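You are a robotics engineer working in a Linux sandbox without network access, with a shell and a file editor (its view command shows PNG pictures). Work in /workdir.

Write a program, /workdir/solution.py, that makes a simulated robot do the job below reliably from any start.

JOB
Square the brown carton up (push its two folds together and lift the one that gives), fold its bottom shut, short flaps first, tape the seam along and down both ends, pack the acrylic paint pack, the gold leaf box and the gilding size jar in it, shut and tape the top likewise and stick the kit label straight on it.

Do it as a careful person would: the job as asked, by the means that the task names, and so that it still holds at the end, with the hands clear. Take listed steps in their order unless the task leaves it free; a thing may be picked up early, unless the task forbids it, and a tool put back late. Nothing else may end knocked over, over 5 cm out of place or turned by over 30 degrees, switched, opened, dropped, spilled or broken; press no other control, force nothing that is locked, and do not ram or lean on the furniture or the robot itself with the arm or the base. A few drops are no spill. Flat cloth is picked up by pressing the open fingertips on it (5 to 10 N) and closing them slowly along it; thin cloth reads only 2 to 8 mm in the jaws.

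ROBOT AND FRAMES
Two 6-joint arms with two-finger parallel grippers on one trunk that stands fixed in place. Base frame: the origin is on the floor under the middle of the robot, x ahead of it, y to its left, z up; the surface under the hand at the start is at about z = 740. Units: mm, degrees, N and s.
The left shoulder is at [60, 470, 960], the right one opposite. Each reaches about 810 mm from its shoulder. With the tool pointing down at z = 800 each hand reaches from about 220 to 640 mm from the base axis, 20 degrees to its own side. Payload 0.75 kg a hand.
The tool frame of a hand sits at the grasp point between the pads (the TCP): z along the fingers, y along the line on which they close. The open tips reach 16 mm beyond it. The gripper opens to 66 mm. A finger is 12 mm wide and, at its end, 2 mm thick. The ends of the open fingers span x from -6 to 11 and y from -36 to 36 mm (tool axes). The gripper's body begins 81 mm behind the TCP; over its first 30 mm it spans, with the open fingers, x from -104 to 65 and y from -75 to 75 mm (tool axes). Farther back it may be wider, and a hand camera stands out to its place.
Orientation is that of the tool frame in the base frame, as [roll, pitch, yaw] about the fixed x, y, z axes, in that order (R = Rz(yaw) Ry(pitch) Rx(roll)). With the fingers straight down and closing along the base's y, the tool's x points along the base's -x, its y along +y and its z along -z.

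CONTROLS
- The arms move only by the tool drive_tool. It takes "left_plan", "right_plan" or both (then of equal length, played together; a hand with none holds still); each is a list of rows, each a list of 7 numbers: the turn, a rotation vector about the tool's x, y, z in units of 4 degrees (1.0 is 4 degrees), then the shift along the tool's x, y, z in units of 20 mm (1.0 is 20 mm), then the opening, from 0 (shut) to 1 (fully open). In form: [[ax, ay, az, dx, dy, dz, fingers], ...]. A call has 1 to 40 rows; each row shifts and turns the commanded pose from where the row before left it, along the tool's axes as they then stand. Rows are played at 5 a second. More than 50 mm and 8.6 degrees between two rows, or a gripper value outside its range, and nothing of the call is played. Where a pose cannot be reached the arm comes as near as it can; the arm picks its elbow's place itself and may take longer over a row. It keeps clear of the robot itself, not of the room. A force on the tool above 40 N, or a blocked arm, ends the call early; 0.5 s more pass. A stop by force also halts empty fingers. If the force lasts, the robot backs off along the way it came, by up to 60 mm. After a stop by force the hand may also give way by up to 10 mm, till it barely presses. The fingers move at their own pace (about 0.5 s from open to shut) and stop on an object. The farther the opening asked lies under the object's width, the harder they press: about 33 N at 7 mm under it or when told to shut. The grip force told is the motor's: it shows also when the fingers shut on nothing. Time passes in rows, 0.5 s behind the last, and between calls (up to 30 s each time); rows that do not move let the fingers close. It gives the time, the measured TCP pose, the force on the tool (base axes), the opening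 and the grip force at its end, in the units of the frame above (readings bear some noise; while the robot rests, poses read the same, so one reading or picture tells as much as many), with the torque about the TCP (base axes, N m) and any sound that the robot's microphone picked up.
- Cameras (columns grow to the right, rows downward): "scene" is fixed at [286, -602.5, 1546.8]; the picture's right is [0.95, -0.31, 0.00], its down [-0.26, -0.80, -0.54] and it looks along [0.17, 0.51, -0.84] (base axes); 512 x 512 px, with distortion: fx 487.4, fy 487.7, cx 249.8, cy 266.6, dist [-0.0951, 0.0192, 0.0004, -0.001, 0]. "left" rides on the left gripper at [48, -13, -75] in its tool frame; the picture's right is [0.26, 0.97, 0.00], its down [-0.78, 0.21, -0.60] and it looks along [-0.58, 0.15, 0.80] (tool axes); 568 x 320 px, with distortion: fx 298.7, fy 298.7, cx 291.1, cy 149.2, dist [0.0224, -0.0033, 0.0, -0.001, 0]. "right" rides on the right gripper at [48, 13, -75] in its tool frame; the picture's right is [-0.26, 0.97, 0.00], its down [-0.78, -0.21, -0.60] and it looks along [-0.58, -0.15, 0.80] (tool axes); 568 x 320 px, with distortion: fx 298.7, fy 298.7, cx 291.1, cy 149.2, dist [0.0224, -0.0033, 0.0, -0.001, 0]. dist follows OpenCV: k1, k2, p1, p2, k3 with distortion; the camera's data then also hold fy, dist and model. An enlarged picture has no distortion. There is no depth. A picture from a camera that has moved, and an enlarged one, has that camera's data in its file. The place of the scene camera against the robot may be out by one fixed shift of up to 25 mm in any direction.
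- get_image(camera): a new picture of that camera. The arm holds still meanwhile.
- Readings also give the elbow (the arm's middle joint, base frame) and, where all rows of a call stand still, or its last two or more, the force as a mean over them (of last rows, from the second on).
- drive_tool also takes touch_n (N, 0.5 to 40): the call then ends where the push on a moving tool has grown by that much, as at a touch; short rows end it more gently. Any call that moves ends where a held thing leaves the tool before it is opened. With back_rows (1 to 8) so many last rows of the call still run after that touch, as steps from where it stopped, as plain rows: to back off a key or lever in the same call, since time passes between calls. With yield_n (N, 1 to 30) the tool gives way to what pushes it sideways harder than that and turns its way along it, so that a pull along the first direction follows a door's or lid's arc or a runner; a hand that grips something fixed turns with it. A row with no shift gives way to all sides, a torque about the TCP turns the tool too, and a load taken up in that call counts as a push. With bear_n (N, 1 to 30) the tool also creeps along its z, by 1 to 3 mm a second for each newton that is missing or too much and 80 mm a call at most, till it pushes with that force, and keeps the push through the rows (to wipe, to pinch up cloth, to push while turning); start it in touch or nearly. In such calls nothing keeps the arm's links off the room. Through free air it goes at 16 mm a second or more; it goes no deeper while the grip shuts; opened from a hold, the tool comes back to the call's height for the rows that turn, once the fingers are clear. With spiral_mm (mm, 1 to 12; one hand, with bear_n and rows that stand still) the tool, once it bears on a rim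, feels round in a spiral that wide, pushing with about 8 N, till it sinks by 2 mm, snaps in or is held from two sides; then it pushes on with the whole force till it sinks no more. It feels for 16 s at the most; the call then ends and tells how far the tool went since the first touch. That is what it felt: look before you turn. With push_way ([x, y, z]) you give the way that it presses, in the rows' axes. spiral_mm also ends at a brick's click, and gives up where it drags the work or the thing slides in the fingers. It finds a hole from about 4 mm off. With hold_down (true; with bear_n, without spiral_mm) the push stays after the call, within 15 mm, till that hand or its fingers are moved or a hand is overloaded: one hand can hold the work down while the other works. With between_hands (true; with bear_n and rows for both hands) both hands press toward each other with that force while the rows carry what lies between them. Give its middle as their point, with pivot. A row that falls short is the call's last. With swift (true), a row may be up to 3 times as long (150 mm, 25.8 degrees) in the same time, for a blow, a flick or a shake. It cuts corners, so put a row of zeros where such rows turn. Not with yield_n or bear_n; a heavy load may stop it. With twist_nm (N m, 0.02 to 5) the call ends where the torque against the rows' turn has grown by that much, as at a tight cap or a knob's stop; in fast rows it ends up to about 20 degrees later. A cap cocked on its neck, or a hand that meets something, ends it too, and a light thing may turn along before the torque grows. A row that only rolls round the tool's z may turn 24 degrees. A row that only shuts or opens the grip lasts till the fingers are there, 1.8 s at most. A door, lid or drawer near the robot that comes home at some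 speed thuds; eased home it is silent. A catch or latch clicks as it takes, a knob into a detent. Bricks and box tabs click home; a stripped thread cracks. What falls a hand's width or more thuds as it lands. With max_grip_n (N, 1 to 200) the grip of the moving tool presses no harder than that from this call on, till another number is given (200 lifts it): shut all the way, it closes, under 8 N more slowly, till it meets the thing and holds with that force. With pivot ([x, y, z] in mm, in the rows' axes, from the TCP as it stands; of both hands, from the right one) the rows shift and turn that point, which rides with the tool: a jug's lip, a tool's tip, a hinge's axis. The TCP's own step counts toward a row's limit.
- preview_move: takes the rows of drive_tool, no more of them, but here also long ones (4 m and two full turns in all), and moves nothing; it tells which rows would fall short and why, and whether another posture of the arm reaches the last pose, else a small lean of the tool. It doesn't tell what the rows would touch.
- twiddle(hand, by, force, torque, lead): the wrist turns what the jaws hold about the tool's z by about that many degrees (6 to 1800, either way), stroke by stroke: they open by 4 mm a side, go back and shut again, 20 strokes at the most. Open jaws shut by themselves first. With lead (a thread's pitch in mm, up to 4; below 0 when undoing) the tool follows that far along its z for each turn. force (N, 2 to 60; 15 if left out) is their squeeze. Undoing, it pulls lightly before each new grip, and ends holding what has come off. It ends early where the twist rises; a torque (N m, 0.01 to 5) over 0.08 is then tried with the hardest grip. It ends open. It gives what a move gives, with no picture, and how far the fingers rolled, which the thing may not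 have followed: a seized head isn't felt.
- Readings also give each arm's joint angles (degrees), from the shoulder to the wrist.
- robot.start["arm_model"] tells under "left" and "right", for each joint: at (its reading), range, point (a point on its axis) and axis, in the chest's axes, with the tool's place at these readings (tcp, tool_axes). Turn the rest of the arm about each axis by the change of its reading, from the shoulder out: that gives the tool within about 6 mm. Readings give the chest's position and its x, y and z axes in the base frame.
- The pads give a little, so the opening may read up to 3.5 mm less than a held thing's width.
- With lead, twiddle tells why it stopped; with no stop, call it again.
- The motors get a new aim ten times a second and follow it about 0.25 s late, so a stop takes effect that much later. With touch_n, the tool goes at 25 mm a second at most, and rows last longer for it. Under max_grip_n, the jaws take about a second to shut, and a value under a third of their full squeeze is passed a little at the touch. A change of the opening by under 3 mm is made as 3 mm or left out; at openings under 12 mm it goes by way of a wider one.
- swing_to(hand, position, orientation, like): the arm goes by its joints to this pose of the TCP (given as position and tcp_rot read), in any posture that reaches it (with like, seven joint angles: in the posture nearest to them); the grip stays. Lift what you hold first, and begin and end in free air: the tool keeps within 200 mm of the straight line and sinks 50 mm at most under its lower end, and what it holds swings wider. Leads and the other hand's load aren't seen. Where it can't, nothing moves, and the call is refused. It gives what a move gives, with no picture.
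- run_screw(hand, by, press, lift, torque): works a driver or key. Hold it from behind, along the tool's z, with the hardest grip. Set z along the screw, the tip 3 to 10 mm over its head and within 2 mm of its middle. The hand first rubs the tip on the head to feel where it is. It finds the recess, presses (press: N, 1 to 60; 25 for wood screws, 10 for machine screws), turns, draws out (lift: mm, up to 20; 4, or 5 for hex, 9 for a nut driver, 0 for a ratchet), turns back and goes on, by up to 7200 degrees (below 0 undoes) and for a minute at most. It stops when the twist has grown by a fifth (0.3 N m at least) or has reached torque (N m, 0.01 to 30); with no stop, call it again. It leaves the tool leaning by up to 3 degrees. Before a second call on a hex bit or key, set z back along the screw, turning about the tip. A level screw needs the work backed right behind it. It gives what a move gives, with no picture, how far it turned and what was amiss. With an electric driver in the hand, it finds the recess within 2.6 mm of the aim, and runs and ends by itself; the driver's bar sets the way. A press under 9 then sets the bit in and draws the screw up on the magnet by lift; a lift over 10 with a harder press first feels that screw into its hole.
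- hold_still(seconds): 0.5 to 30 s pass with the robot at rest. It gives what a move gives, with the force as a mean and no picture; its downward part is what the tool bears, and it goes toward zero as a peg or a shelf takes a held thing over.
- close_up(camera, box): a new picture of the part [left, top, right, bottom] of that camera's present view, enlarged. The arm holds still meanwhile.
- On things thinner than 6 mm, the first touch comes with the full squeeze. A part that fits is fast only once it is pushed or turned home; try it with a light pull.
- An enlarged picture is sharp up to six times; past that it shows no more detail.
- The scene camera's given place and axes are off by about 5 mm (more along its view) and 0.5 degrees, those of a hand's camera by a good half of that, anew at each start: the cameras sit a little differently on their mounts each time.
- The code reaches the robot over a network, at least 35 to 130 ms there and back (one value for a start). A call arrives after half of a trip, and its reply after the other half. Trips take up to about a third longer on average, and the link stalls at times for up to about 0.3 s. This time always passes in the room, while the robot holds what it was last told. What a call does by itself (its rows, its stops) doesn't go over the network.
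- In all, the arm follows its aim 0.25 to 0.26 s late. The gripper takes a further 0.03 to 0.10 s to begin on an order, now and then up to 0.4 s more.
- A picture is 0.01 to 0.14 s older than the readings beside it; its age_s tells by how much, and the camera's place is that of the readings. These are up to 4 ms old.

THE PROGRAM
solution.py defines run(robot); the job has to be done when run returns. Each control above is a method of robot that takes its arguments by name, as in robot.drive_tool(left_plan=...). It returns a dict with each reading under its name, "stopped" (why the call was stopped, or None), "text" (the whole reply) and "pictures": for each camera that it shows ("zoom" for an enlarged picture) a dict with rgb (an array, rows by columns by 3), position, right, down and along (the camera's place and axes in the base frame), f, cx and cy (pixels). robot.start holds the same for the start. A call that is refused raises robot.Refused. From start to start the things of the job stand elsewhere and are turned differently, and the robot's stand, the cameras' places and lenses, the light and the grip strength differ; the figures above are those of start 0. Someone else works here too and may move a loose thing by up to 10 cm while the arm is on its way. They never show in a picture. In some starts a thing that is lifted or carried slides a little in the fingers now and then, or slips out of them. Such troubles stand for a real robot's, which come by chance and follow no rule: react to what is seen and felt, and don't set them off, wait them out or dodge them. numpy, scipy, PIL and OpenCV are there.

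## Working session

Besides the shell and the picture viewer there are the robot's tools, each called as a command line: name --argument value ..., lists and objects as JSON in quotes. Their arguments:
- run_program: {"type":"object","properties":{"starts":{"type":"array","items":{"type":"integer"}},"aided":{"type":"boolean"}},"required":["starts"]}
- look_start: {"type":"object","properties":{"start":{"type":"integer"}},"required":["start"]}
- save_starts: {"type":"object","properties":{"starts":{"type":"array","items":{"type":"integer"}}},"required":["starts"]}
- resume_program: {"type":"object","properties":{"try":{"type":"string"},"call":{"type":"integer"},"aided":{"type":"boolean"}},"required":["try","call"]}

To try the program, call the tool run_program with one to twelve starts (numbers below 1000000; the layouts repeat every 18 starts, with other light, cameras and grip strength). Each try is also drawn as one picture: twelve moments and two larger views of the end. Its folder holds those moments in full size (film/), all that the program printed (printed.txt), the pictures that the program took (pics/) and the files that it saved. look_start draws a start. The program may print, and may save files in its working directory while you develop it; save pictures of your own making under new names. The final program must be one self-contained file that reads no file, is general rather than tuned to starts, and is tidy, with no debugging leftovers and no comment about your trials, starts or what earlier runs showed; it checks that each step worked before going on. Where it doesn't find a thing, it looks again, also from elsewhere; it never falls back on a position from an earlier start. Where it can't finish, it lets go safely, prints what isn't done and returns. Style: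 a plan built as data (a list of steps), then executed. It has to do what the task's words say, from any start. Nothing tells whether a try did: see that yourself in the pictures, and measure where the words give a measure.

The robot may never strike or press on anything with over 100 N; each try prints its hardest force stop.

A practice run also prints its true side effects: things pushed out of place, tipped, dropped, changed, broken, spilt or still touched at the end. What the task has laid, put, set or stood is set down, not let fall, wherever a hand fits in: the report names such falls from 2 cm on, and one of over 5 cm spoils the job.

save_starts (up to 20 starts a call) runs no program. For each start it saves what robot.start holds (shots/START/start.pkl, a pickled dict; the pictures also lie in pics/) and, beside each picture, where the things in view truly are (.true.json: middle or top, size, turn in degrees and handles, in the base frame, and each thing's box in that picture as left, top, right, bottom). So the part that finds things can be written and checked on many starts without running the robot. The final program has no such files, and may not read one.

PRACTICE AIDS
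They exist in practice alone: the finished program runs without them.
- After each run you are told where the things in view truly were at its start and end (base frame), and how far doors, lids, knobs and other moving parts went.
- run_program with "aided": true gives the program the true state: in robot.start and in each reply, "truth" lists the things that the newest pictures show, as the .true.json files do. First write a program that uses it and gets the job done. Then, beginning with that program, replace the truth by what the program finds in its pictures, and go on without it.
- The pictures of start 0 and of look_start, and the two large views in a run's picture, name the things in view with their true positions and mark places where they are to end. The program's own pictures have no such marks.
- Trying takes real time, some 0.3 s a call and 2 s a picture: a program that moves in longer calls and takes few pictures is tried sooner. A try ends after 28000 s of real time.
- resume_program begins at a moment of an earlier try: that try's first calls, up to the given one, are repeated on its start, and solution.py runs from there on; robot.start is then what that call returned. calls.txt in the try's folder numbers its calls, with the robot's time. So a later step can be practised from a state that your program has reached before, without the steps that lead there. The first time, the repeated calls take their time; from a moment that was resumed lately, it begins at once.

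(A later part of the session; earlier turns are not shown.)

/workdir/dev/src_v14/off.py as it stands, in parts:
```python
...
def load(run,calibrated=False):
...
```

```bash
cd /workdir; cat src/s2_arm.py
```

```text
# ---------------------------------------------------------------------------- the arms

TIP, PADS = 16.0, 14.0                          # fingertips beyond the TCP, and beyond the pads' middle
JAWS = 66.0
ELBOW, FOREARM, HAND = vec(59.55, 0, 300), 300.0, 199.8 + TIP
JOINT_LOW, JOINT_HIGH = vec(-175, -104, 2, -175, -105, -175), vec(175, 70, 178, 175, 126, 175)
JOINT_AXIS = (2, 1, 1, 2, 1, 2)
JOINT_SWEEP = vec(9, 9, 7, 3.5, 3.5, 2)         # mm that the arm moves for a degree
SAG = vec(0, .145, .125, .5, .35, 0)            # degrees per N m of the arm's own weight
GIVE = vec(.66, .115, .126, .4, .7, 2.7)        # degrees per N m of load
FRICTION = vec(.18, .65, .4, .12, .12, .25)     # degrees by which a joint trails
MASSES = ((1, .79, (41.7, 0, 210)), (2, .32, (0, 0, 105)), (3, .41, (0, 0, -45)),
          (4, .12, (0, 0, 45)), (5, .85, (-12, 0, 105 - HAND)))

UPPER_ARM_BALLS = np.array([(0, 0, z, 48) for z in range(0, 300, 55)] + [(45, 0, 300, 62)], float)
FOREARM_BALLS = np.array([(0, 0, z, 38) for z in range(50, 280, 45)] + [(0, 0, 300, 45)], float)
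PALM_BALLS = np.array(
    [(x, y, -100, 16) for x in (-16, 16) for y in np.linspace(-61, 61, 7)]
    + [(50, y, -94, 17) for y in (-12, 12)]
    + [(x, y, z, 19) for x, z in ((-86, -116), (-64, -128), (-42, -136)) for y in (-6, 6)]
    + [(0, 0, z, 42) for z in (-140, -175)], float)
FINGER_BALLS = np.array(
    [(x, 2, -2, 3) for x in (-4, 6)] + [(x, 5, -16, 5) for x in (-7, 8)]
    + [(x, 9, -33, 7) for x in (-11, 11)] + [(x, 12, -50, 9) for x in (-14, 0, 14)]
    + [(x, 16, -72, 12) for x in (-16, 0, 16)], float)


@dataclass
class Load:
    """What a hand holds, in the hand's frame."""
    balls: np.ndarray = field(default_factory=lambda: np.zeros((0, 4)))
    weight: float = 0.0
    centre: np.ndarray = field(default_factory=NOWHERE.copy)
    contact: np.ndarray = field(default_factory=NOWHERE.copy)    # where pushes act


class Arm:
    """Kinematics of one arm, and the orders that bring its soft joints to where they are wanted.

    A row is six true joint angles, the opening of the jaws and the force to push with.
    """

    def __init__(self, name):
        self.name = name
        self.side = 1 if name == "left" else -1
        self.shoulder = vec(60, 470 * self.side, 960)
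        self.sense = vec(-self.side, 1, 1, -self.side, 1, -self.side)
        self.offsets = np.zeros(6)      # true joint angles less those read
        self.read = np.zeros(6)
        self.width = JAWS
        self.row = np.zeros(10)         # the row last aimed at
        self.ordered = np.zeros(6)      # the joint angles last ordered for it
        self.trail = np.zeros(6)        # which way each joint went last
        self.trim = np.zeros(6)         # a correction of the orders that holds near one place
        self.trimmed_at = np.zeros(6)
        self.load = Load()

    @property
    def joints(self):
        return self.read + self.offsets

    @property
    def pose(self):
        return self.hand(self.joints)

    @property
    def target(self):
        return self.hand(self.row[:6])

    @property
    def miss(self):
        """From where the hand is to where it is aimed."""
        return origin(self.target) - origin(self.pose)

    @property
    def push(self):
        return self.row[7:]

    @property
    def is_free(self):
        return not self.push.any() and not self.load.weight

    def links(self, joints):
        """The frame behind each joint; the last is the hand's."""
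        steps = (shift(*self.shoulder), shift(), shift(*ELBOW), shift(z=FOREARM), shift(),
                 shift(z=HAND))
        frames, frame = [], np.eye(4)
        for i, step in enumerate(steps):
            frame = frame @ step @ spin(JOINT_AXIS[i], self.sense[i] * joints[..., i])
            frames.append(frame)
        return np.stack(frames, -3)

    def hand(self, joints):
        return self.links(joints)[..., 5, :, :]

    def axes(self, links):
        return np.stack([self.sense[i] * links[..., i, :3, a]
                         for i, a in enumerate(JOINT_AXIS)], -2)

    def solve(self, poses):
        """Joint angles for the poses, wrist bent forward and wrist flipped; NaN out of reach."""
        reach = origin(poses) - HAND * poses[..., :3, 2] - self.shoulder
        span, upper = np.linalg.norm(reach, axis=-1), np.linalg.norm(ELBOW)
        crank = np.degrees(math.atan2(ELBOW[0], ELBOW[2]))
        with np.errstate(invalid="ignore"):
            bend = np.arccos((span ** 2 - upper ** 2 - FOREARM ** 2) / (2 * upper * FOREARM))
            rise = np.arccos((upper ** 2 + span ** 2 - FOREARM ** 2) / (2 * upper * span))
        waist = azimuth(reach.T)
        lean = np.degrees(np.arccos(reach[..., 2] / span) - rise) - crank
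        elbow = np.degrees(bend) + crank
        wrist = np.swapaxes(rot_z(waist) @ rot_y(lean + elbow), -1, -2) @ poses
        joints = self.sense * np.stack([
            waist, lean, elbow, azimuth(wrist[..., :2, 2].T),
            np.degrees(np.arccos(np.clip(wrist[..., 2, 2], -1, 1))),
            azimuth((wrist[..., 2, :2] * (-1, 1)).T)], -1)
        return np.stack([joints, wrap(joints * (1, 1, 1, 1, -1, 1) + (0, 0, 0, 180, 0, 180))])

    def follow(self, poses, start):
        """Joint angles along a row of poses, each nearest to the one before."""
        path = []
        for pair in np.swapaxes(self.solve(poses), 0, 1):
            steps = wrap(pair - start)
            start = start + steps[np.argmin(np.abs(steps).sum(1))]
            path.append(start)

    def balls(self, joints, grip, load=None):
        """The arm as balls: upper arm first, then forearm and palm, then fingers, then the load."""
        links = self.links(joints)
        parts = [place_balls(links[..., link, :, :], balls) for link, balls in
                 ((1, UPPER_ARM_BALLS), (2, FOREARM_BALLS), (5, PALM_BALLS))]
        opened = shift() + np.multiply.outer(grip * JAWS / 2, shift(y=1) - shift())
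        parts += [place_balls(links[..., 5, :, :] @ np.diag([1, side, 1, 1]) @ opened, FINGER_BALLS)
                  for side in (1, -1)]
        parts.append(place_balls(links[..., 5, :, :], (load or self.load).balls))
        return np.concatenate(parts, -2)

    def body(self, load=None):
        return self.balls(self.joints, self.width / JAWS, load)

    def torques(self, links, point, force):
        arms = (point[..., None, :] - origin(links)) / 1000
        return (np.cross(self.axes(links), arms) * force[..., None, :]).sum(-1)

    def orders_for(self, rows):
        """Joint angles to order for the rows, allowing for weight, friction, load and push."""
        joints, links = rows[:, :6], self.links(rows[:, :6])
        trails = []
        for step in np.diff(joints, axis=0, prepend=self.row[None, :6]):
            self.trail = np.clip(self.trail + step / .15, -1, 1)
            trails.append(self.trail)
        self.row = rows[-1].copy()

        def torques(link, point, force):
            return self.torques(links, place(links[:, link], [point])[:, 0], force)

        weight = sum(torques(link, point, 9.81 * mass * Z) * (np.arange(6) <= link)
                     for link, mass, point in MASSES)
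        load = (torques(5, self.load.contact, rows[:, 7:])
                + torques(5, self.load.centre, self.load.weight * Z))
        return joints - self.offsets + SAG * weight + GIVE * load + FRICTION * trails + self.trim_for(joints)

    def trim_for(self, joints):
        return np.multiply.outer(np.interp(sweep(joints - self.trimmed_at), (120, 300), (1, 0)), self.trim)

    def take_reading(self, reply):
        self.width = reply[self.name + "_gripper_width"]
        self.read = np.delete(reply[self.name + "_joint angles"], 2)
        pose = shift(*reply[self.name + "_position"])
        pose[:3, :3] = Rotation.from_euler(
            "xyz", reply[self.name + "_tcp_rot"], degrees=True).as_matrix()
        finer = self.follow((pose @ shift(z=TIP))[None], self.read)[0]
        if np.abs(finer - self.read).max() < .3:
            self.read = finer

    def start_afresh(self):
        """Take the place where the arm stands as its aim."""
        self.row = np.r_[self.joints, self.row[6], NOWHERE]
        self.ordered = self.read.copy()
        self.trim = np.zeros(6)


# ---------------------------------------------------------------------------- tracks and routes

FIRST_FOREARM_BALL = len(UPPER_ARM_BALLS)
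FIRST_FINGER_BALL = FIRST_FOREARM_BALL + len(FOREARM_BALLS) + len(PALM_BALLS)
FAIR, AMPLE = 4.5, 12.0     # degrees or mm to spare that count as fair, and as plenty
ROUTE_GAP, IN_THE_WAY = 22.0, 13.0
AT_A_PINCH = -2.0       # the least to spare for a move that has to follow on one already made
BENT = 11.0             # least bend of the wrist at which it follows rows well


class Key(NamedTuple):
    """A pose for a hand to go to, with its opening and push there and the speed on the way."""
    pose: np.ndarray
    grip: float
    push: np.ndarray = NOWHERE
    pace: float = 20.0      # mm a row
    rows: int = 1           # rows at the least


class Leg(NamedTuple):
    name: str
    arm: Arm
    stretches: list         # for each key, the rows from the key before up to it

    def reversed(self):
        return self._replace(stretches=[rows[::-1] for rows in self.stretches[::-1]])


class Track:
    """A hand's way through named legs of keys, solved for the joints.

    `spare` is the least that the way keeps from joint limits and from obstacles.
    """

    def __init__(self, arm, legs, room, start=None, load=None, may_flip=True):
        self.arm, self.load, self.spans = arm, load or Load(), {}
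        last = next(iter(legs.values()))[0]
        if start is not None:
            last = Key(arm.hand(start[:6]), start[6], start[7:])
        poses, extras = [last.pose], [np.r_[last.grip, last.push]]
        for name, keys in legs.items():
            self.spans[name] = []
            for key in keys:
                step = invert(last.pose) @ key.pose
                count = math.ceil(max(key.rows, np.linalg.norm(origin(step)) / key.pace,
                                      np.linalg.norm(turn_of(step)) / 5))
                shares = np.arange(1, count + 1) / count
                self.spans[name].append(slice(len(poses) - 1, len(poses) + count))
                poses.extend(blend(last.pose, key.pose, shares))
                extras.extend(extras[-1] + np.outer(shares, np.r_[key.grip, key.push] - extras[-1]))
                last = key
        self.rows, self.spare = None, -math.inf
        poses = np.array(poses)
        both = arm.solve(poses)
        if np.isnan(both).any():
            return
        firsts = both[:1 + may_flip, 0] if start is None else [start[:6]]
        paths = [arm.follow(poses, first) for first in firsts]
        path = max(paths, key=lambda p: min(joint_spare(p), AMPLE) - np.abs(p[:, 3]).mean() / 90)
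        self.rows, self.spare = np.hstack([path, extras]), min(joint_spare(path), AMPLE)
        if self.spare > AT_A_PINCH:
            self.spare = min(self.spare, leeway(room.gaps(self.balls()).min()))

    def balls(self):
        return self.arm.balls(self.rows[:, :6], self.rows[:, 6], self.load)

    def shifted(self, offset):
        """The same track, a little to one side; what keeps its shape is the way of the load's contact."""
        links = self.arm.links(self.rows[:, :6])
        spot, axes = place(links[:, 5], [self.load.contact]), self.arm.axes(links)
        slopes = np.concatenate([np.radians(np.cross(axes, spot - origin(links))), axes], -1)
        track = copy(self)
        track.rows = self.rows.copy()
        track.rows[:, :6] += np.linalg.solve(slopes @ np.swapaxes(slopes, 1, 2) + np.eye(6) / 50,
                                             slopes[..., :3] @ offset[:, None])[..., 0]
        return track

    def __getitem__(self, name):
        return Leg(name, self.arm, [self.rows[span] for span in self.spans[name]])


def joint_spare(path):
    """Degrees to spare to joint limits, to the stretched elbow and to a straight or whirling wrist."""
    whirl = np.abs(np.diff(path, axis=0)).max(initial=0)
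    return min((path - JOINT_LOW).min() - 3, (JOINT_HIGH - path).min() - 3,
               path[:, 2].min() - 22, np.abs(path[:, 4]).min() - 5, 35 - whirl)


def leeway(gap):
    """What a gap leaves to spare. The balls are roomy, so a slight overlap will do at a pinch."""
    return max(gap - 3, (gap + 4) / 8) if gap > -4 else gap + 4


def best_of(options, spare=lambda option: option.spare, patience=20):
    """The first option with plenty to spare, else the one with most. Once a fair one is found, only
    so many more are tried."""
    best, most = None, -math.inf
    for option in options:
        value = spare(option)
        if best is None or value > most + min(.5, abs(most) / 10):
            best, most = option, value
        patience -= most > FAIR
        if most >= AMPLE - .5 or patience < 0:
            break
    return best


def first_fair(options, spare=lambda option: option.spare):
    """The first option with a fair amount to spare, else the one with most."""
    return best_of(options, lambda option: min(3 * spare(option), AMPLE))


def first_possible(options):
    return best_of(options, lambda option: AMPLE if option.spare > 0 else option.spare)


def resample(rows, count):
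    """`count` rows evenly along the given ones, less the first."""
    at = np.linspace(0, len(rows) - 1, count + 1)[1:]
    return np.column_stack([np.interp(at, np.arange(len(rows)), column) for column in rows.T])


def sweep(joints):
    return np.linalg.norm(joints * JOINT_SWEEP, axis=-1)


def find_route(arm, goal, free_gap):
    """Waypoints in joint space from the arm's aim to the goal; `free_gap` rates joint angles."""
    ends = np.array([arm.row[:6], goal])
    end_gaps = np.minimum(free_gap(ends), ROUTE_GAP)

    def is_free(a, b):
        line = np.linspace(a, b, 2 + int(sweep(b - a) / 20))
        needed = (end_gaps[:, None] - 3 + sweep(line - ends[:, None]) / 10).min(0)
        return (free_gap(line) >= np.minimum(needed, ROUTE_GAP)).all()

    def usable(nodes):
        nodes = [n for n in nodes if joint_spare(n[None]) > 0]
        return [n for n in nodes if free_gap(n[None])[0] > ROUTE_GAP]

    nodes = list(ends) + usable(
        arm.follow((shift(z=up) @ arm.hand(end) @ back(away))[None], end)[0]
        for end in ends for up, away in ((0, 60), (60, 0), (60, 60), (140, 0), (140, 90), (240, 40)))
    verdicts, dice = {}, np.random.default_rng(0)
    for _ in range(8):
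        costs = sweep(np.array(nodes)[:, None] - np.array(nodes)) + 100
        while True:
            for (i, j), free in verdicts.items():
                if not free:
                    costs[i, j] = costs[j, i] = 0
            _, before = dijkstra(costs, indices=1, return_predecessors=True)
            if before[0] < 0:
                break
            way = [0]
            while way[-1] != 1:
                way.append(before[way[-1]])
            for edge in zip(way, way[1:]):
                if edge not in verdicts:
                    verdicts[edge] = is_free(nodes[edge[0]], nodes[edge[1]])
                if not verdicts[edge]:
                    break
            else:
                return [nodes[i] for i in way]
        shares = np.clip(dice.uniform(-.5, 1.5, (16, 6)), 0, 1)
        extra = ends[0] + shares * (ends[1] - ends[0]) + dice.normal(0, 15, (16, 6))
        extra[:, 1:3] = dice.uniform((-55, 50), (15, 125), (16, 2))
        nodes += usable(extra)
    raise NoWay(f"the {arm.name} arm finds no free way")


# ---------------------------------------------------------------------------- driving

class Rig:
    """Both arms of the robot, driven in true joint angles."""

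    def __init__(self, robot):
        self.robot = robot
        self.left, self.right = self.arms = Arm("left"), Arm("right")
        self.note(robot.start)
        for arm in self.arms:
            arm.row[6] = min(arm.width / JAWS, 1)
            arm.start_afresh()

    def other(self, arm):
        return self.right if arm is self.left else self.left

    def note(self, reply):
        for arm in self.arms:
            if arm.name + "_position" in reply:
                arm.take_reading(reply)
        return reply

    def call(self, control, **arguments):
        try:
            return self.note(getattr(self.robot, control)(**arguments))
        except self.robot.Refused as refusal:
            raise Refusal(f"{control} was refused: {refusal}") from None

    def wait(self, seconds):
        self.call("hold_still", seconds=seconds)

    def drive(self, rows, **options):
        """Play rows, given as {arm: rows}; steps too long for the robot are divided."""
        orders = {}
        for arm, own in rows.items():
            first = np.r_[arm.ordered, arm.row[6]]
            orders[arm] = np.vstack([first, np.c_[arm.orders_for(own), own[:, 6]]])
            arm.ordered = orders[arm][-1, :6]
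        sizes = [np.abs(tool_steps(arm, own)) for arm, own in orders.items()]
        parts = np.ceil(np.max([np.maximum(np.linalg.norm(s[:, :3], axis=1) / 2,
                                           np.linalg.norm(s[:, 3:], axis=1) / 2.3)
                                for s in sizes], 0) + 1e-9).astype(int)
        plans = {}
        for arm, own in orders.items():
            own = np.vstack([own[:1]] + [resample(own[i:i + 2], n) for i, n in enumerate(parts)])
            plans[arm.name + "_plan"] = np.c_[tool_steps(arm, own), own[1:, 6].clip(0, 1)].tolist()
        for i in range(0, parts.sum(), 40):
            reply = self.call("drive_tool", **{k: p[i:i + 40] for k, p in plans.items()}, **options)
            check_stop(reply, rows)

    def play(self, *legs, **options):
        """Drive the arms through their legs, key by key in step with each other."""
        rows = {leg.arm: [] for leg in legs}
        for stretches in zip(*(leg.stretches for leg in legs)):
            count = max(map(len, stretches)) - 1
            for leg, stretch in zip(legs, stretches):
                rows[leg.arm].extend(resample(stretch, count))
        self.drive({arm: np.array(own) for arm, own in rows.items()}, **options)

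    def settle(self, *arms, within=1.0):
        """Trim the orders till the hands stand at their aims, apart from the way they push."""
        for _ in range(4):
            errors = {}
            for arm in arms:
                miss, push = arm.miss, arm.push
                held_off = push * (miss @ push) / (push @ push + 1e-9)
                if np.linalg.norm(miss - held_off) > within:
                    wanted = arm.follow((shift(*-held_off) @ arm.target)[None], arm.row[:6])[0]
                    errors[arm] = np.clip(np.nan_to_num(wanted - arm.joints), -3, 3)
            if not errors:
                return
            for arm, error in errors.items():
                arm.trim, arm.trimmed_at = arm.trim_for(arm.row[:6]) + error, arm.row[:6]
                arm.trail = np.clip(arm.trail + error / .15, -1, 1)
            self.drive({arm: arm.row[None] for arm in errors})

    def swing(self, arm, joints):
        """Go to joint angles near by as an absolute order, which also sets the wrist's posture;
        tells whether the robot has taken the order."""
        row, ordered = arm.row, arm.orders_for(np.r_[joints, arm.row[6], NOWHERE][None])[0]
        pose = arm.hand(ordered) @ back(TIP)
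        angles = Rotation.from_matrix(pose[:3, :3]).as_euler("xyz", degrees=True)
        try:
            reply = self.call("swing_to", hand=arm.name, position=origin(pose).tolist(),
                              orientation=angles.tolist(), like=np.insert(ordered, 2, 0).tolist())
        except Refusal:
            arm.row = row
            return False
        arm.ordered = ordered
        check_stop(reply, [arm])
        return True

    def travel(self, arm, goal, room, grip=None):
        """Bring an arm to joint angles on a way that is clear of the room and the other arm."""
        grip = arm.row[6] if grip is None else grip
        other, widest = self.other(arm).body(), max(grip, arm.width / JAWS)

        def free_gap(joints):
            balls = arm.balls(joints, widest)
            return np.minimum(room.gaps(balls, strict=True), ball_gaps(balls, other) - 10)

        arm.trim = np.zeros(6)
        for _ in range(3):
            if self.take_route(arm, find_route(arm, goal, free_gap), grip):
                return
            arm.start_afresh()
        raise Trouble(f"the {arm.name} arm does not follow its way")

    def take_route(self, arm, route, grip):
        """Tells whether the arm has got to the route's end."""
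        for index, stretch in enumerate(split_route(route)):
            if index:
                self.swing(arm, stretch[0])
            path = np.vstack([eased(a, b) for a, b in zip([arm.row[:6]] + stretch[1:], stretch[1:])])
            grips = np.linspace(arm.row[6], grip, len(path) + 1)[1:]
            self.drive({arm: np.c_[path, grips, np.zeros((len(path), 3))]})
            if sweep(arm.joints - stretch[-1]) > 40:
                if np.linalg.norm(arm.miss) > 60 or not self.swing(arm, stretch[-1]):
                    return False
        return True


def check_stop(reply, arms):
    if reply["stopped"]:
        for arm in arms:
            arm.start_afresh()
        raise Trouble(f"a move was stopped: {reply['stopped']}")


def split_route(route):
    """Rows get stuck where the wrist is straight, so leave gaps there for swings."""
    stretches = [[route[0]]]
    for a, b in zip(route, route[1:]):
        if a[4] * b[4] < 0:
            shares = np.clip((a[4] - np.sign(a[4]) * vec(BENT, -BENT)) / (a[4] - b[4]), 0, 1)
            stretches[-1].append(a + shares[0] * (b - a))
            stretches.append([a + shares[1] * (b - a)])
        stretches[-1].append(b)
    return stretches


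def eased(a, b):
    """Joint angles from one set to the other, starting and ending slowly."""
    count = 2 + int(max(sweep(b - a) / 32, np.abs(b - a)[3:].sum() / 8))
    shares = np.arange(1, count + 1) / count
    return a + np.outer(shares - sin(360 * shares) / 12, b - a)


def tool_steps(arm, orders):
    """The robot's rows, less the opening, that lead from each set of joint angles to the next."""
    poses = arm.hand(orders[:, :6]) @ back(TIP)
    steps = invert(poses[:-1]) @ poses[1:]
    return np.c_[turn_of(steps) / 4, origin(steps) / 20]
```

```bash
cd /workdir; for s in 3007 3016 3017 3019 3020 3013 3014 3009; do echo $s $(ls runs/118_start$s/p0*.pkl | tail -22 | xargs -n1 basename | tr '\n' ' '); grep -E "^GUN|drop \(" runs/118_start$s/log.txt | cut -c1-230; python -c "
import pickle;print(pickle.load(open('runs/118_start$s/ck50.pkl','rb'))['n'])"; done; cat /tmp/seen.py; grep -n "^def \|^class " src/s1_geom.py
```

```text
3007 p0486.pkl p0488.pkl p0490.pkl p0492.pkl p0494.pkl p0495.pkl p0497.pkl p0498.pkl p0500.pkl p0502.pkl p0504.pkl p0506.pkl p0507.pkl p0509.pkl p0510.pkl p0512.pkl p0514.pkl p0516.pkl p0518.pkl p0519.pkl p0521.pkl p0522.pkl
== 7 drop (call 450)
GUN {'name': 'red tape gun', 'centre': [561.0, -555.0, 789.0], 'size': [307.0, 125.0, 58.0], 'yaw': 106.0, 'tilt': 90, 'foot_top_z': [676.0, 903.0], 'handles': [[587.0, -645.0, 772.0]]}
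479
3016 p0504.pkl p0506.pkl p0508.pkl p0510.pkl p0512.pkl p0513.pkl p0515.pkl p0516.pkl p0518.pkl p0520.pkl p0522.pkl p0524.pkl p0525.pkl p0527.pkl p0528.pkl p0530.pkl p0532.pkl p0534.pkl p0536.pkl p0537.pkl p0539.pkl p0540.pkl
== 7 drop (call 467)
GUN {'name': 'red tape gun', 'centre': [633.0, -491.0, 789.0], 'size': [307.0, 125.0, 58.0], 'yaw': 134.0, 'tilt': 90, 'foot_top_z': [676.0, 903.0], 'handles': [[698.0, -559.0, 772.0]]}
494
3017 p0542.pkl p0561.pkl p0562.pkl p0564.pkl p0565.pkl p0567.pkl p0569.pkl p0571.pkl p0573.pkl p0574.pkl p0576.pkl p0577.pkl p0579.pkl p0581.pkl p0583.pkl p0585.pkl p0586.pkl p0588.pkl p0590.pkl p0592.pkl p0594.pkl p0595.pkl
== 7 drop (call 534)
GUN {'name': 'red tape gun', 'centre': [589.0, -498.0, 789.0], 'size': [307.0, 125.0, 58.0], 'yaw': 110.0, 'tilt': 90, 'foot_top_z': [676.0, 903.0], 'handles': [[621.0, -586.0, 772.0]]}
558
3019 p0486.pkl p0488.pkl p0490.pkl p0492.pkl p0494.pkl p0495.pkl p0497.pkl p0498.pkl p0500.pkl p0502.pkl p0504.pkl p0506.pkl p0507.pkl p0509.pkl p0510.pkl p0513.pkl p0515.pkl p0517.pkl p0519.pkl p0520.pkl p0522.pkl p0523.pkl
== 7 drop (call 449)
GUN {'name': 'red tape gun', 'centre': [622.0, -526.0, 789.0], 'size': [307.0, 125.0, 58.0], 'yaw': 135.0, 'tilt': 90, 'foot_top_z': [676.0, 903.0], 'handles': [[688.0, -592.0, 772.0]]}
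477
3020 p0555.pkl p0557.pkl p0558.pkl p0560.pkl p0562.pkl p0564.pkl p0566.pkl p0567.pkl p0569.pkl p0570.pkl p0572.pkl p0574.pkl p0576.pkl p0578.pkl p0579.pkl p0581.pkl p0582.pkl p0584.pkl p0586.pkl p0588.pkl p0590.pkl p0591.pkl
== 7 drop (call 526)
GUN {'name': 'red tape gun', 'centre': [595.0, -548.0, 789.0], 'size': [307.0, 125.0, 58.0], 'yaw': 116.0, 'tilt': 90, 'foot_top_z': [676.0, 903.0], 'handles': [[636.0, -632.0, 772.0]]}
551
3013 p0512.pkl p0514.pkl p0515.pkl p0517.pkl p0519.pkl p0521.pkl p0523.pkl p0524.pkl p0526.pkl p0527.pkl p0529.pkl p0531.pkl p0533.pkl p0535.pkl p0536.pkl p0538.pkl p0539.pkl p0541.pkl p0543.pkl p0545.pkl p0547.pkl p0548.pkl
== 7 drop (call 479)
GUN {'name': 'red tape gun', 'centre': [458.0, -538.0, 767.0], 'size': [307.0, 125.0, 58.0], 'yaw': 141.0, 'tilt': 176, 'foot_top_z': [727.0, 808.0], 'handles': [[520.0, -610.0, 761.0]]}
505
3014 p0461.pkl p0462.pkl p0481.pkl p0482.pkl p0484.pkl p0486.pkl p0487.pkl p0489.pkl p0491.pkl p0493.pkl p0495.pkl p0496.pkl p0498.pkl p0500.pkl p0502.pkl p0504.pkl p0505.pkl p0507.pkl p0509.pkl p0511.pkl p0513.pkl p0514.pkl
== 7 drop (call 450)
GUN {'name': 'red tape gun', 'centre': [391.0, -543.0, 767.0], 'size': [307.0, 125.0, 58.0], 'yaw': 105.0, 'tilt': 176, 'foot_top_z': [726.0, 808.0], 'handles': [[399.0, -638.0, 761.0]]}
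476
3009 p0486.pkl p0487.pkl p0490.pkl p0491.pkl p0492.pkl p0498.pkl p0499.pkl p0500.pkl p0513.pkl p0514.pkl p0515.pkl p0524.pkl p0525.pkl p0526.pkl p0528.pkl p0529.pkl p0532.pkl p0533.pkl p0534.pkl p0540.pkl p0541.pkl p0542.pkl
== 7 drop (call 529)
GUN {'name': 'red tape gun', 'centre': [432.0, -470.0, 769.0], 'size': [307.0, 125.0, 58.0], 'yaw': -12.0, 'tilt': 0, 'foot_top_z': [740.0, 798.0], 'handles': [[337.0, -468.0, 769.0]]}
557
import sys,glob,json,numpy as np,cv2,os
run=sys.argv[1]; P=np.array(eval(sys.argv[2]),float); lo,hi=(int(a) for a in sys.argv[3:5]); cams=sys.argv[5].split(',') if len(sys.argv)>5 else ['left','right']
out=[]
for f in sorted(glob.glob(f'/workdir/runs/{run}/pics/*.json')):
    n=int(os.path.basename(f).split('_')[0]); cam=os.path.basename(f).split('_')[1][:-5]
    if not lo<=n<=hi or cam not in cams: continue
    d=json.load(open(f)); d=d.get('camera',d) if isinstance(d.get('camera'),dict) else d
    if 'position' not in d: continue
    v=P-d['position']; z=v@d['along']; fx=d.get('f',d.get('fx'))
    if z<=0: continue
    u=d['cx']+fx*(v@d['right'])/z; w=d['cy']+fx*(v@d['down'])/z
    im=cv2.imread(f[:-5]+'.png'); H,W=im.shape[:2]
    if not(0<u<W and 0<w<H): continue
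    r=int(fx*float(os.environ.get("R",110))/z); im=cv2.copyMakeBorder(im,r,r,r,r,0); c=cv2.resize(im[int(w):int(w)+2*r,int(u):int(u)+2*r],(230,230),interpolation=cv2.INTER_AREA)
    cv2.putText(c,f'{n} {cam}',(4,16),0,.55,(0,255,255),1); out.append(c)
out=out[:40]; print(len(out))
while len(out)%8: out.append(np.zeros_like(out[0]))
cv2.imwrite('/workdir/v/a.jpg',np.vstack([np.hstack(out[i:i+8]) for i in range(0,len(out),8)]),[1,88])
21:class Trouble(Exception):
25:class Refusal(Trouble):
29:class NoWay(Trouble):
33:def require(condition, complaint):
44:def vec(*values):
48:def unit(v):
52:def wrap(degrees, period=360):
56:def sin(degrees):
60:def cos(degrees):
64:def azimuth(v):
68:def shift(x=0.0, y=0.0, z=0.0):
74:def spin(axis, degrees):
88:def nudge(values):
95:def turn_of(pose):
99:def origin(pose):
103:def heading(pose):
107:def invert(pose):
111:def place(pose, points):
116:def blend(first, last, shares):
125:def aim(toward, dip, roll=0.0):
131:def back(distance):
135:class Box(NamedTuple):
161:def box_between(low, high, colour="", is_round=False):
166:def drum(centre, radius, height, colour):
170:def gaps(balls, boxes, far=60.0):
182:def ball_gaps(first, second):
188:def as_balls(points, radius=0.0):
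192:def place_balls(pose, balls):
```

```bash
cd /workdir; sed -n 15,196p src/s1_geom.py; python - <<'P'
import pickle,glob,cv2,numpy as np
out=[]
for run,P in (('3016',(633,-491,789)),('3007',(561,-555,789)),('3013',(458,-538,767)),('3014',(391,-543,767))):
    n0=pickle.load(open(f'/workdir/runs/118_start{run}/ck50.pkl','rb'))['n']; got=[]
    for f in sorted(glob.glob(f'/workdir/runs/118_start{run}/p0*.pkl')):
        if int(f[-8:-4])<=n0: continue
        d=pickle.load(open(f,'rb'))['shot']; v=np.array(P)-d['position']; z=v@d['along']
        if z<=0: continue
        u=d['cx']+d['f']*(v@d['right'])/z; w=d['cy']+d['f']*(v@d['down'])/z; im=d['rgb'][...,::-1]; H,W=im.shape[:2]
        if not(0<u<W and 0<w<H): continue
        r=int(d['f']*180/z); im=cv2.copyMakeBorder(np.ascontiguousarray(im),r,r,r,r,0); c=cv2.resize(im[int(w):int(w)+2*r,int(u):int(u)+2*r],(260,260),interpolation=cv2.INTER_CUBIC)
        cv2.putText(c,f'{run} {f[-8:-4]}',(4,16),0,.55,(0,255,255),1); got.append((-r,c))
    got=[c for _,c in sorted(got,key=lambda x:x[0])[:6]]
    out.append(np.hstack(got+[np.zeros((260,260,3),np.uint8)]*(6-len(got))))
cv2.imwrite('/workdir/v/a.jpg',np.vstack(out),[1,88])
P
```

```text
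import cv2
import numpy as np
from scipy.sparse.csgraph import dijkstra
from scipy.spatial.transform import Rotation


class Trouble(Exception):
    """Something did not go as planned."""


class Refusal(Trouble):
    """The robot has refused a call."""


class NoWay(Trouble):
    """An arm cannot get to where it is wanted."""


def require(condition, complaint):
    if not condition:
        raise Trouble(complaint)


# ---------------------------------------------------------------------------- geometry

X, Y, Z = np.eye(3)
NOWHERE = np.zeros(3)


def vec(*values):
    return np.array(values, float)


def unit(v):
    return v / np.linalg.norm(v, axis=-1, keepdims=True)


def wrap(degrees, period=360):
    return (degrees + period / 2) % period - period / 2


def sin(degrees):
    return np.sin(np.radians(degrees))


def cos(degrees):
    return np.cos(np.radians(degrees))


def azimuth(v):
    return np.degrees(np.arctan2(v[1], v[0]))


def shift(x=0.0, y=0.0, z=0.0):
    pose = np.eye(4)
    pose[:3, 3] = x, y, z
    return pose


def spin(axis, degrees):
    """Turn about a coordinate axis; an array of angles gives an array of poses."""
    i, j = (axis + 1) % 3, (axis + 2) % 3
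    pose = np.zeros(np.shape(degrees) + (4, 4))
    pose[..., axis, axis] = pose[..., 3, 3] = 1
    pose[..., i, i] = pose[..., j, j] = cos(degrees)
    pose[..., j, i] = sin(degrees)
    pose[..., i, j] = -pose[..., j, i]
    return pose


rot_x, rot_y, rot_z = (partial(spin, axis) for axis in range(3))


def nudge(values):
    """Pose from a shift and a rotation vector."""
    pose = shift(*values[:3])
    pose[:3, :3] = Rotation.from_rotvec(values[3:6], degrees=True).as_matrix()
    return pose


def turn_of(pose):
    return Rotation.from_matrix(pose[..., :3, :3]).as_rotvec(degrees=True)


def origin(pose):
    return pose[..., :3, 3]


def heading(pose):
    return azimuth(pose[:3, 0])


def invert(pose):
    return np.linalg.inv(pose)


def place(pose, points):
    return np.asarray(points, float) @ np.swapaxes(pose[..., :3, :3], -1, -2) + (
        origin(pose) if pose.ndim == 2 else origin(pose)[..., None, :])


def blend(first, last, shares):
    """Poses on the straight way from one pose to another."""
    poses = np.tile(first, (len(shares), 1, 1))
    turns = np.outer(shares, turn_of(invert(first) @ last))
    poses[:, :3, :3] = first[:3, :3] @ Rotation.from_rotvec(turns, degrees=True).as_matrix()
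    poses[:, :3, 3] += np.outer(shares, origin(last) - origin(first))
    return poses


def aim(toward, dip, roll=0.0):
    """A hand pointing to an azimuth and `dip` below level; with no roll its jaws open sideways
    and its camera is underneath."""
    return rot_z(toward) @ rot_y(dip + 90) @ rot_z(roll)


def back(distance):
    return shift(z=-distance)


class Box(NamedTuple):
    """A box or, if it is round, the cylinder about its z axis."""
    pose: np.ndarray
    half: np.ndarray
    colour: str = ""
    is_round: bool = False

    def moved(self, motion):
        return self._replace(pose=motion @ self.pose)

    def distance(self, points):
        local = np.abs((points - origin(self.pose)) @ self.pose[:3, :3])
        if self.is_round:
            local[..., 0], local[..., 1] = np.hypot(local[..., 0], local[..., 1]), 0
        over = local - self.half
        return np.linalg.norm(np.maximum(over, 0), axis=-1) + np.minimum(over.max(-1), 0)

    def dots(self, spacing):
        """A grid of points that fills the box."""
        axes = [np.linspace(-h, h, 2 + int(2 * h / spacing)) for h in self.half]
        local = np.stack(np.meshgrid(*axes), -1).reshape(-1, 3)
        if self.is_round:
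            local[:, :2] /= np.maximum(np.hypot(*local[:, :2].T) / self.half[0], 1)[:, None]
        return place(self.pose, local)


def box_between(low, high, colour="", is_round=False):
    low, high = vec(*low), vec(*high)
    return Box(shift(*(low + high) / 2), (high - low) / 2, colour, is_round)


def drum(centre, radius, height, colour):
    return Box(shift(*centre), vec(radius, radius, height / 2), colour, True)


def gaps(balls, boxes, far=60.0):
    """Least gap between each set of balls (x, y, z, radius) and the boxes, up to `far`."""
    flat = balls.reshape(-1, 4)
    least = np.full(len(flat), far)
    for box in boxes:
        reach = np.abs(box.pose[:3, :3]) @ box.half + far
        near = (np.abs(flat[:, :3] - origin(box.pose)) - flat[:, 3:] < reach).all(1)
        if near.any():
            least[near] = np.minimum(least[near], box.distance(flat[near, :3]) - flat[near, 3])
    return least.reshape(balls.shape[:-1]).min(-1)


def ball_gaps(first, second):
    """Least gap between two sets of balls, row by row."""
    apart = np.linalg.norm(first[..., :, None, :3] - second[..., None, :, :3], axis=-1)
    return (apart - first[..., :, None, 3] - second[..., None, :, 3]).min((-1, -2))


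def as_balls(points, radius=0.0):
    return np.concatenate([points, np.full(points.shape[:-1] + (1,), radius)], -1)


def place_balls(pose, balls):
    points = place(pose, balls[:, :3])
    return np.concatenate([points, np.broadcast_to(balls[:, 3:], points.shape[:-1] + (1,))], -1)
```

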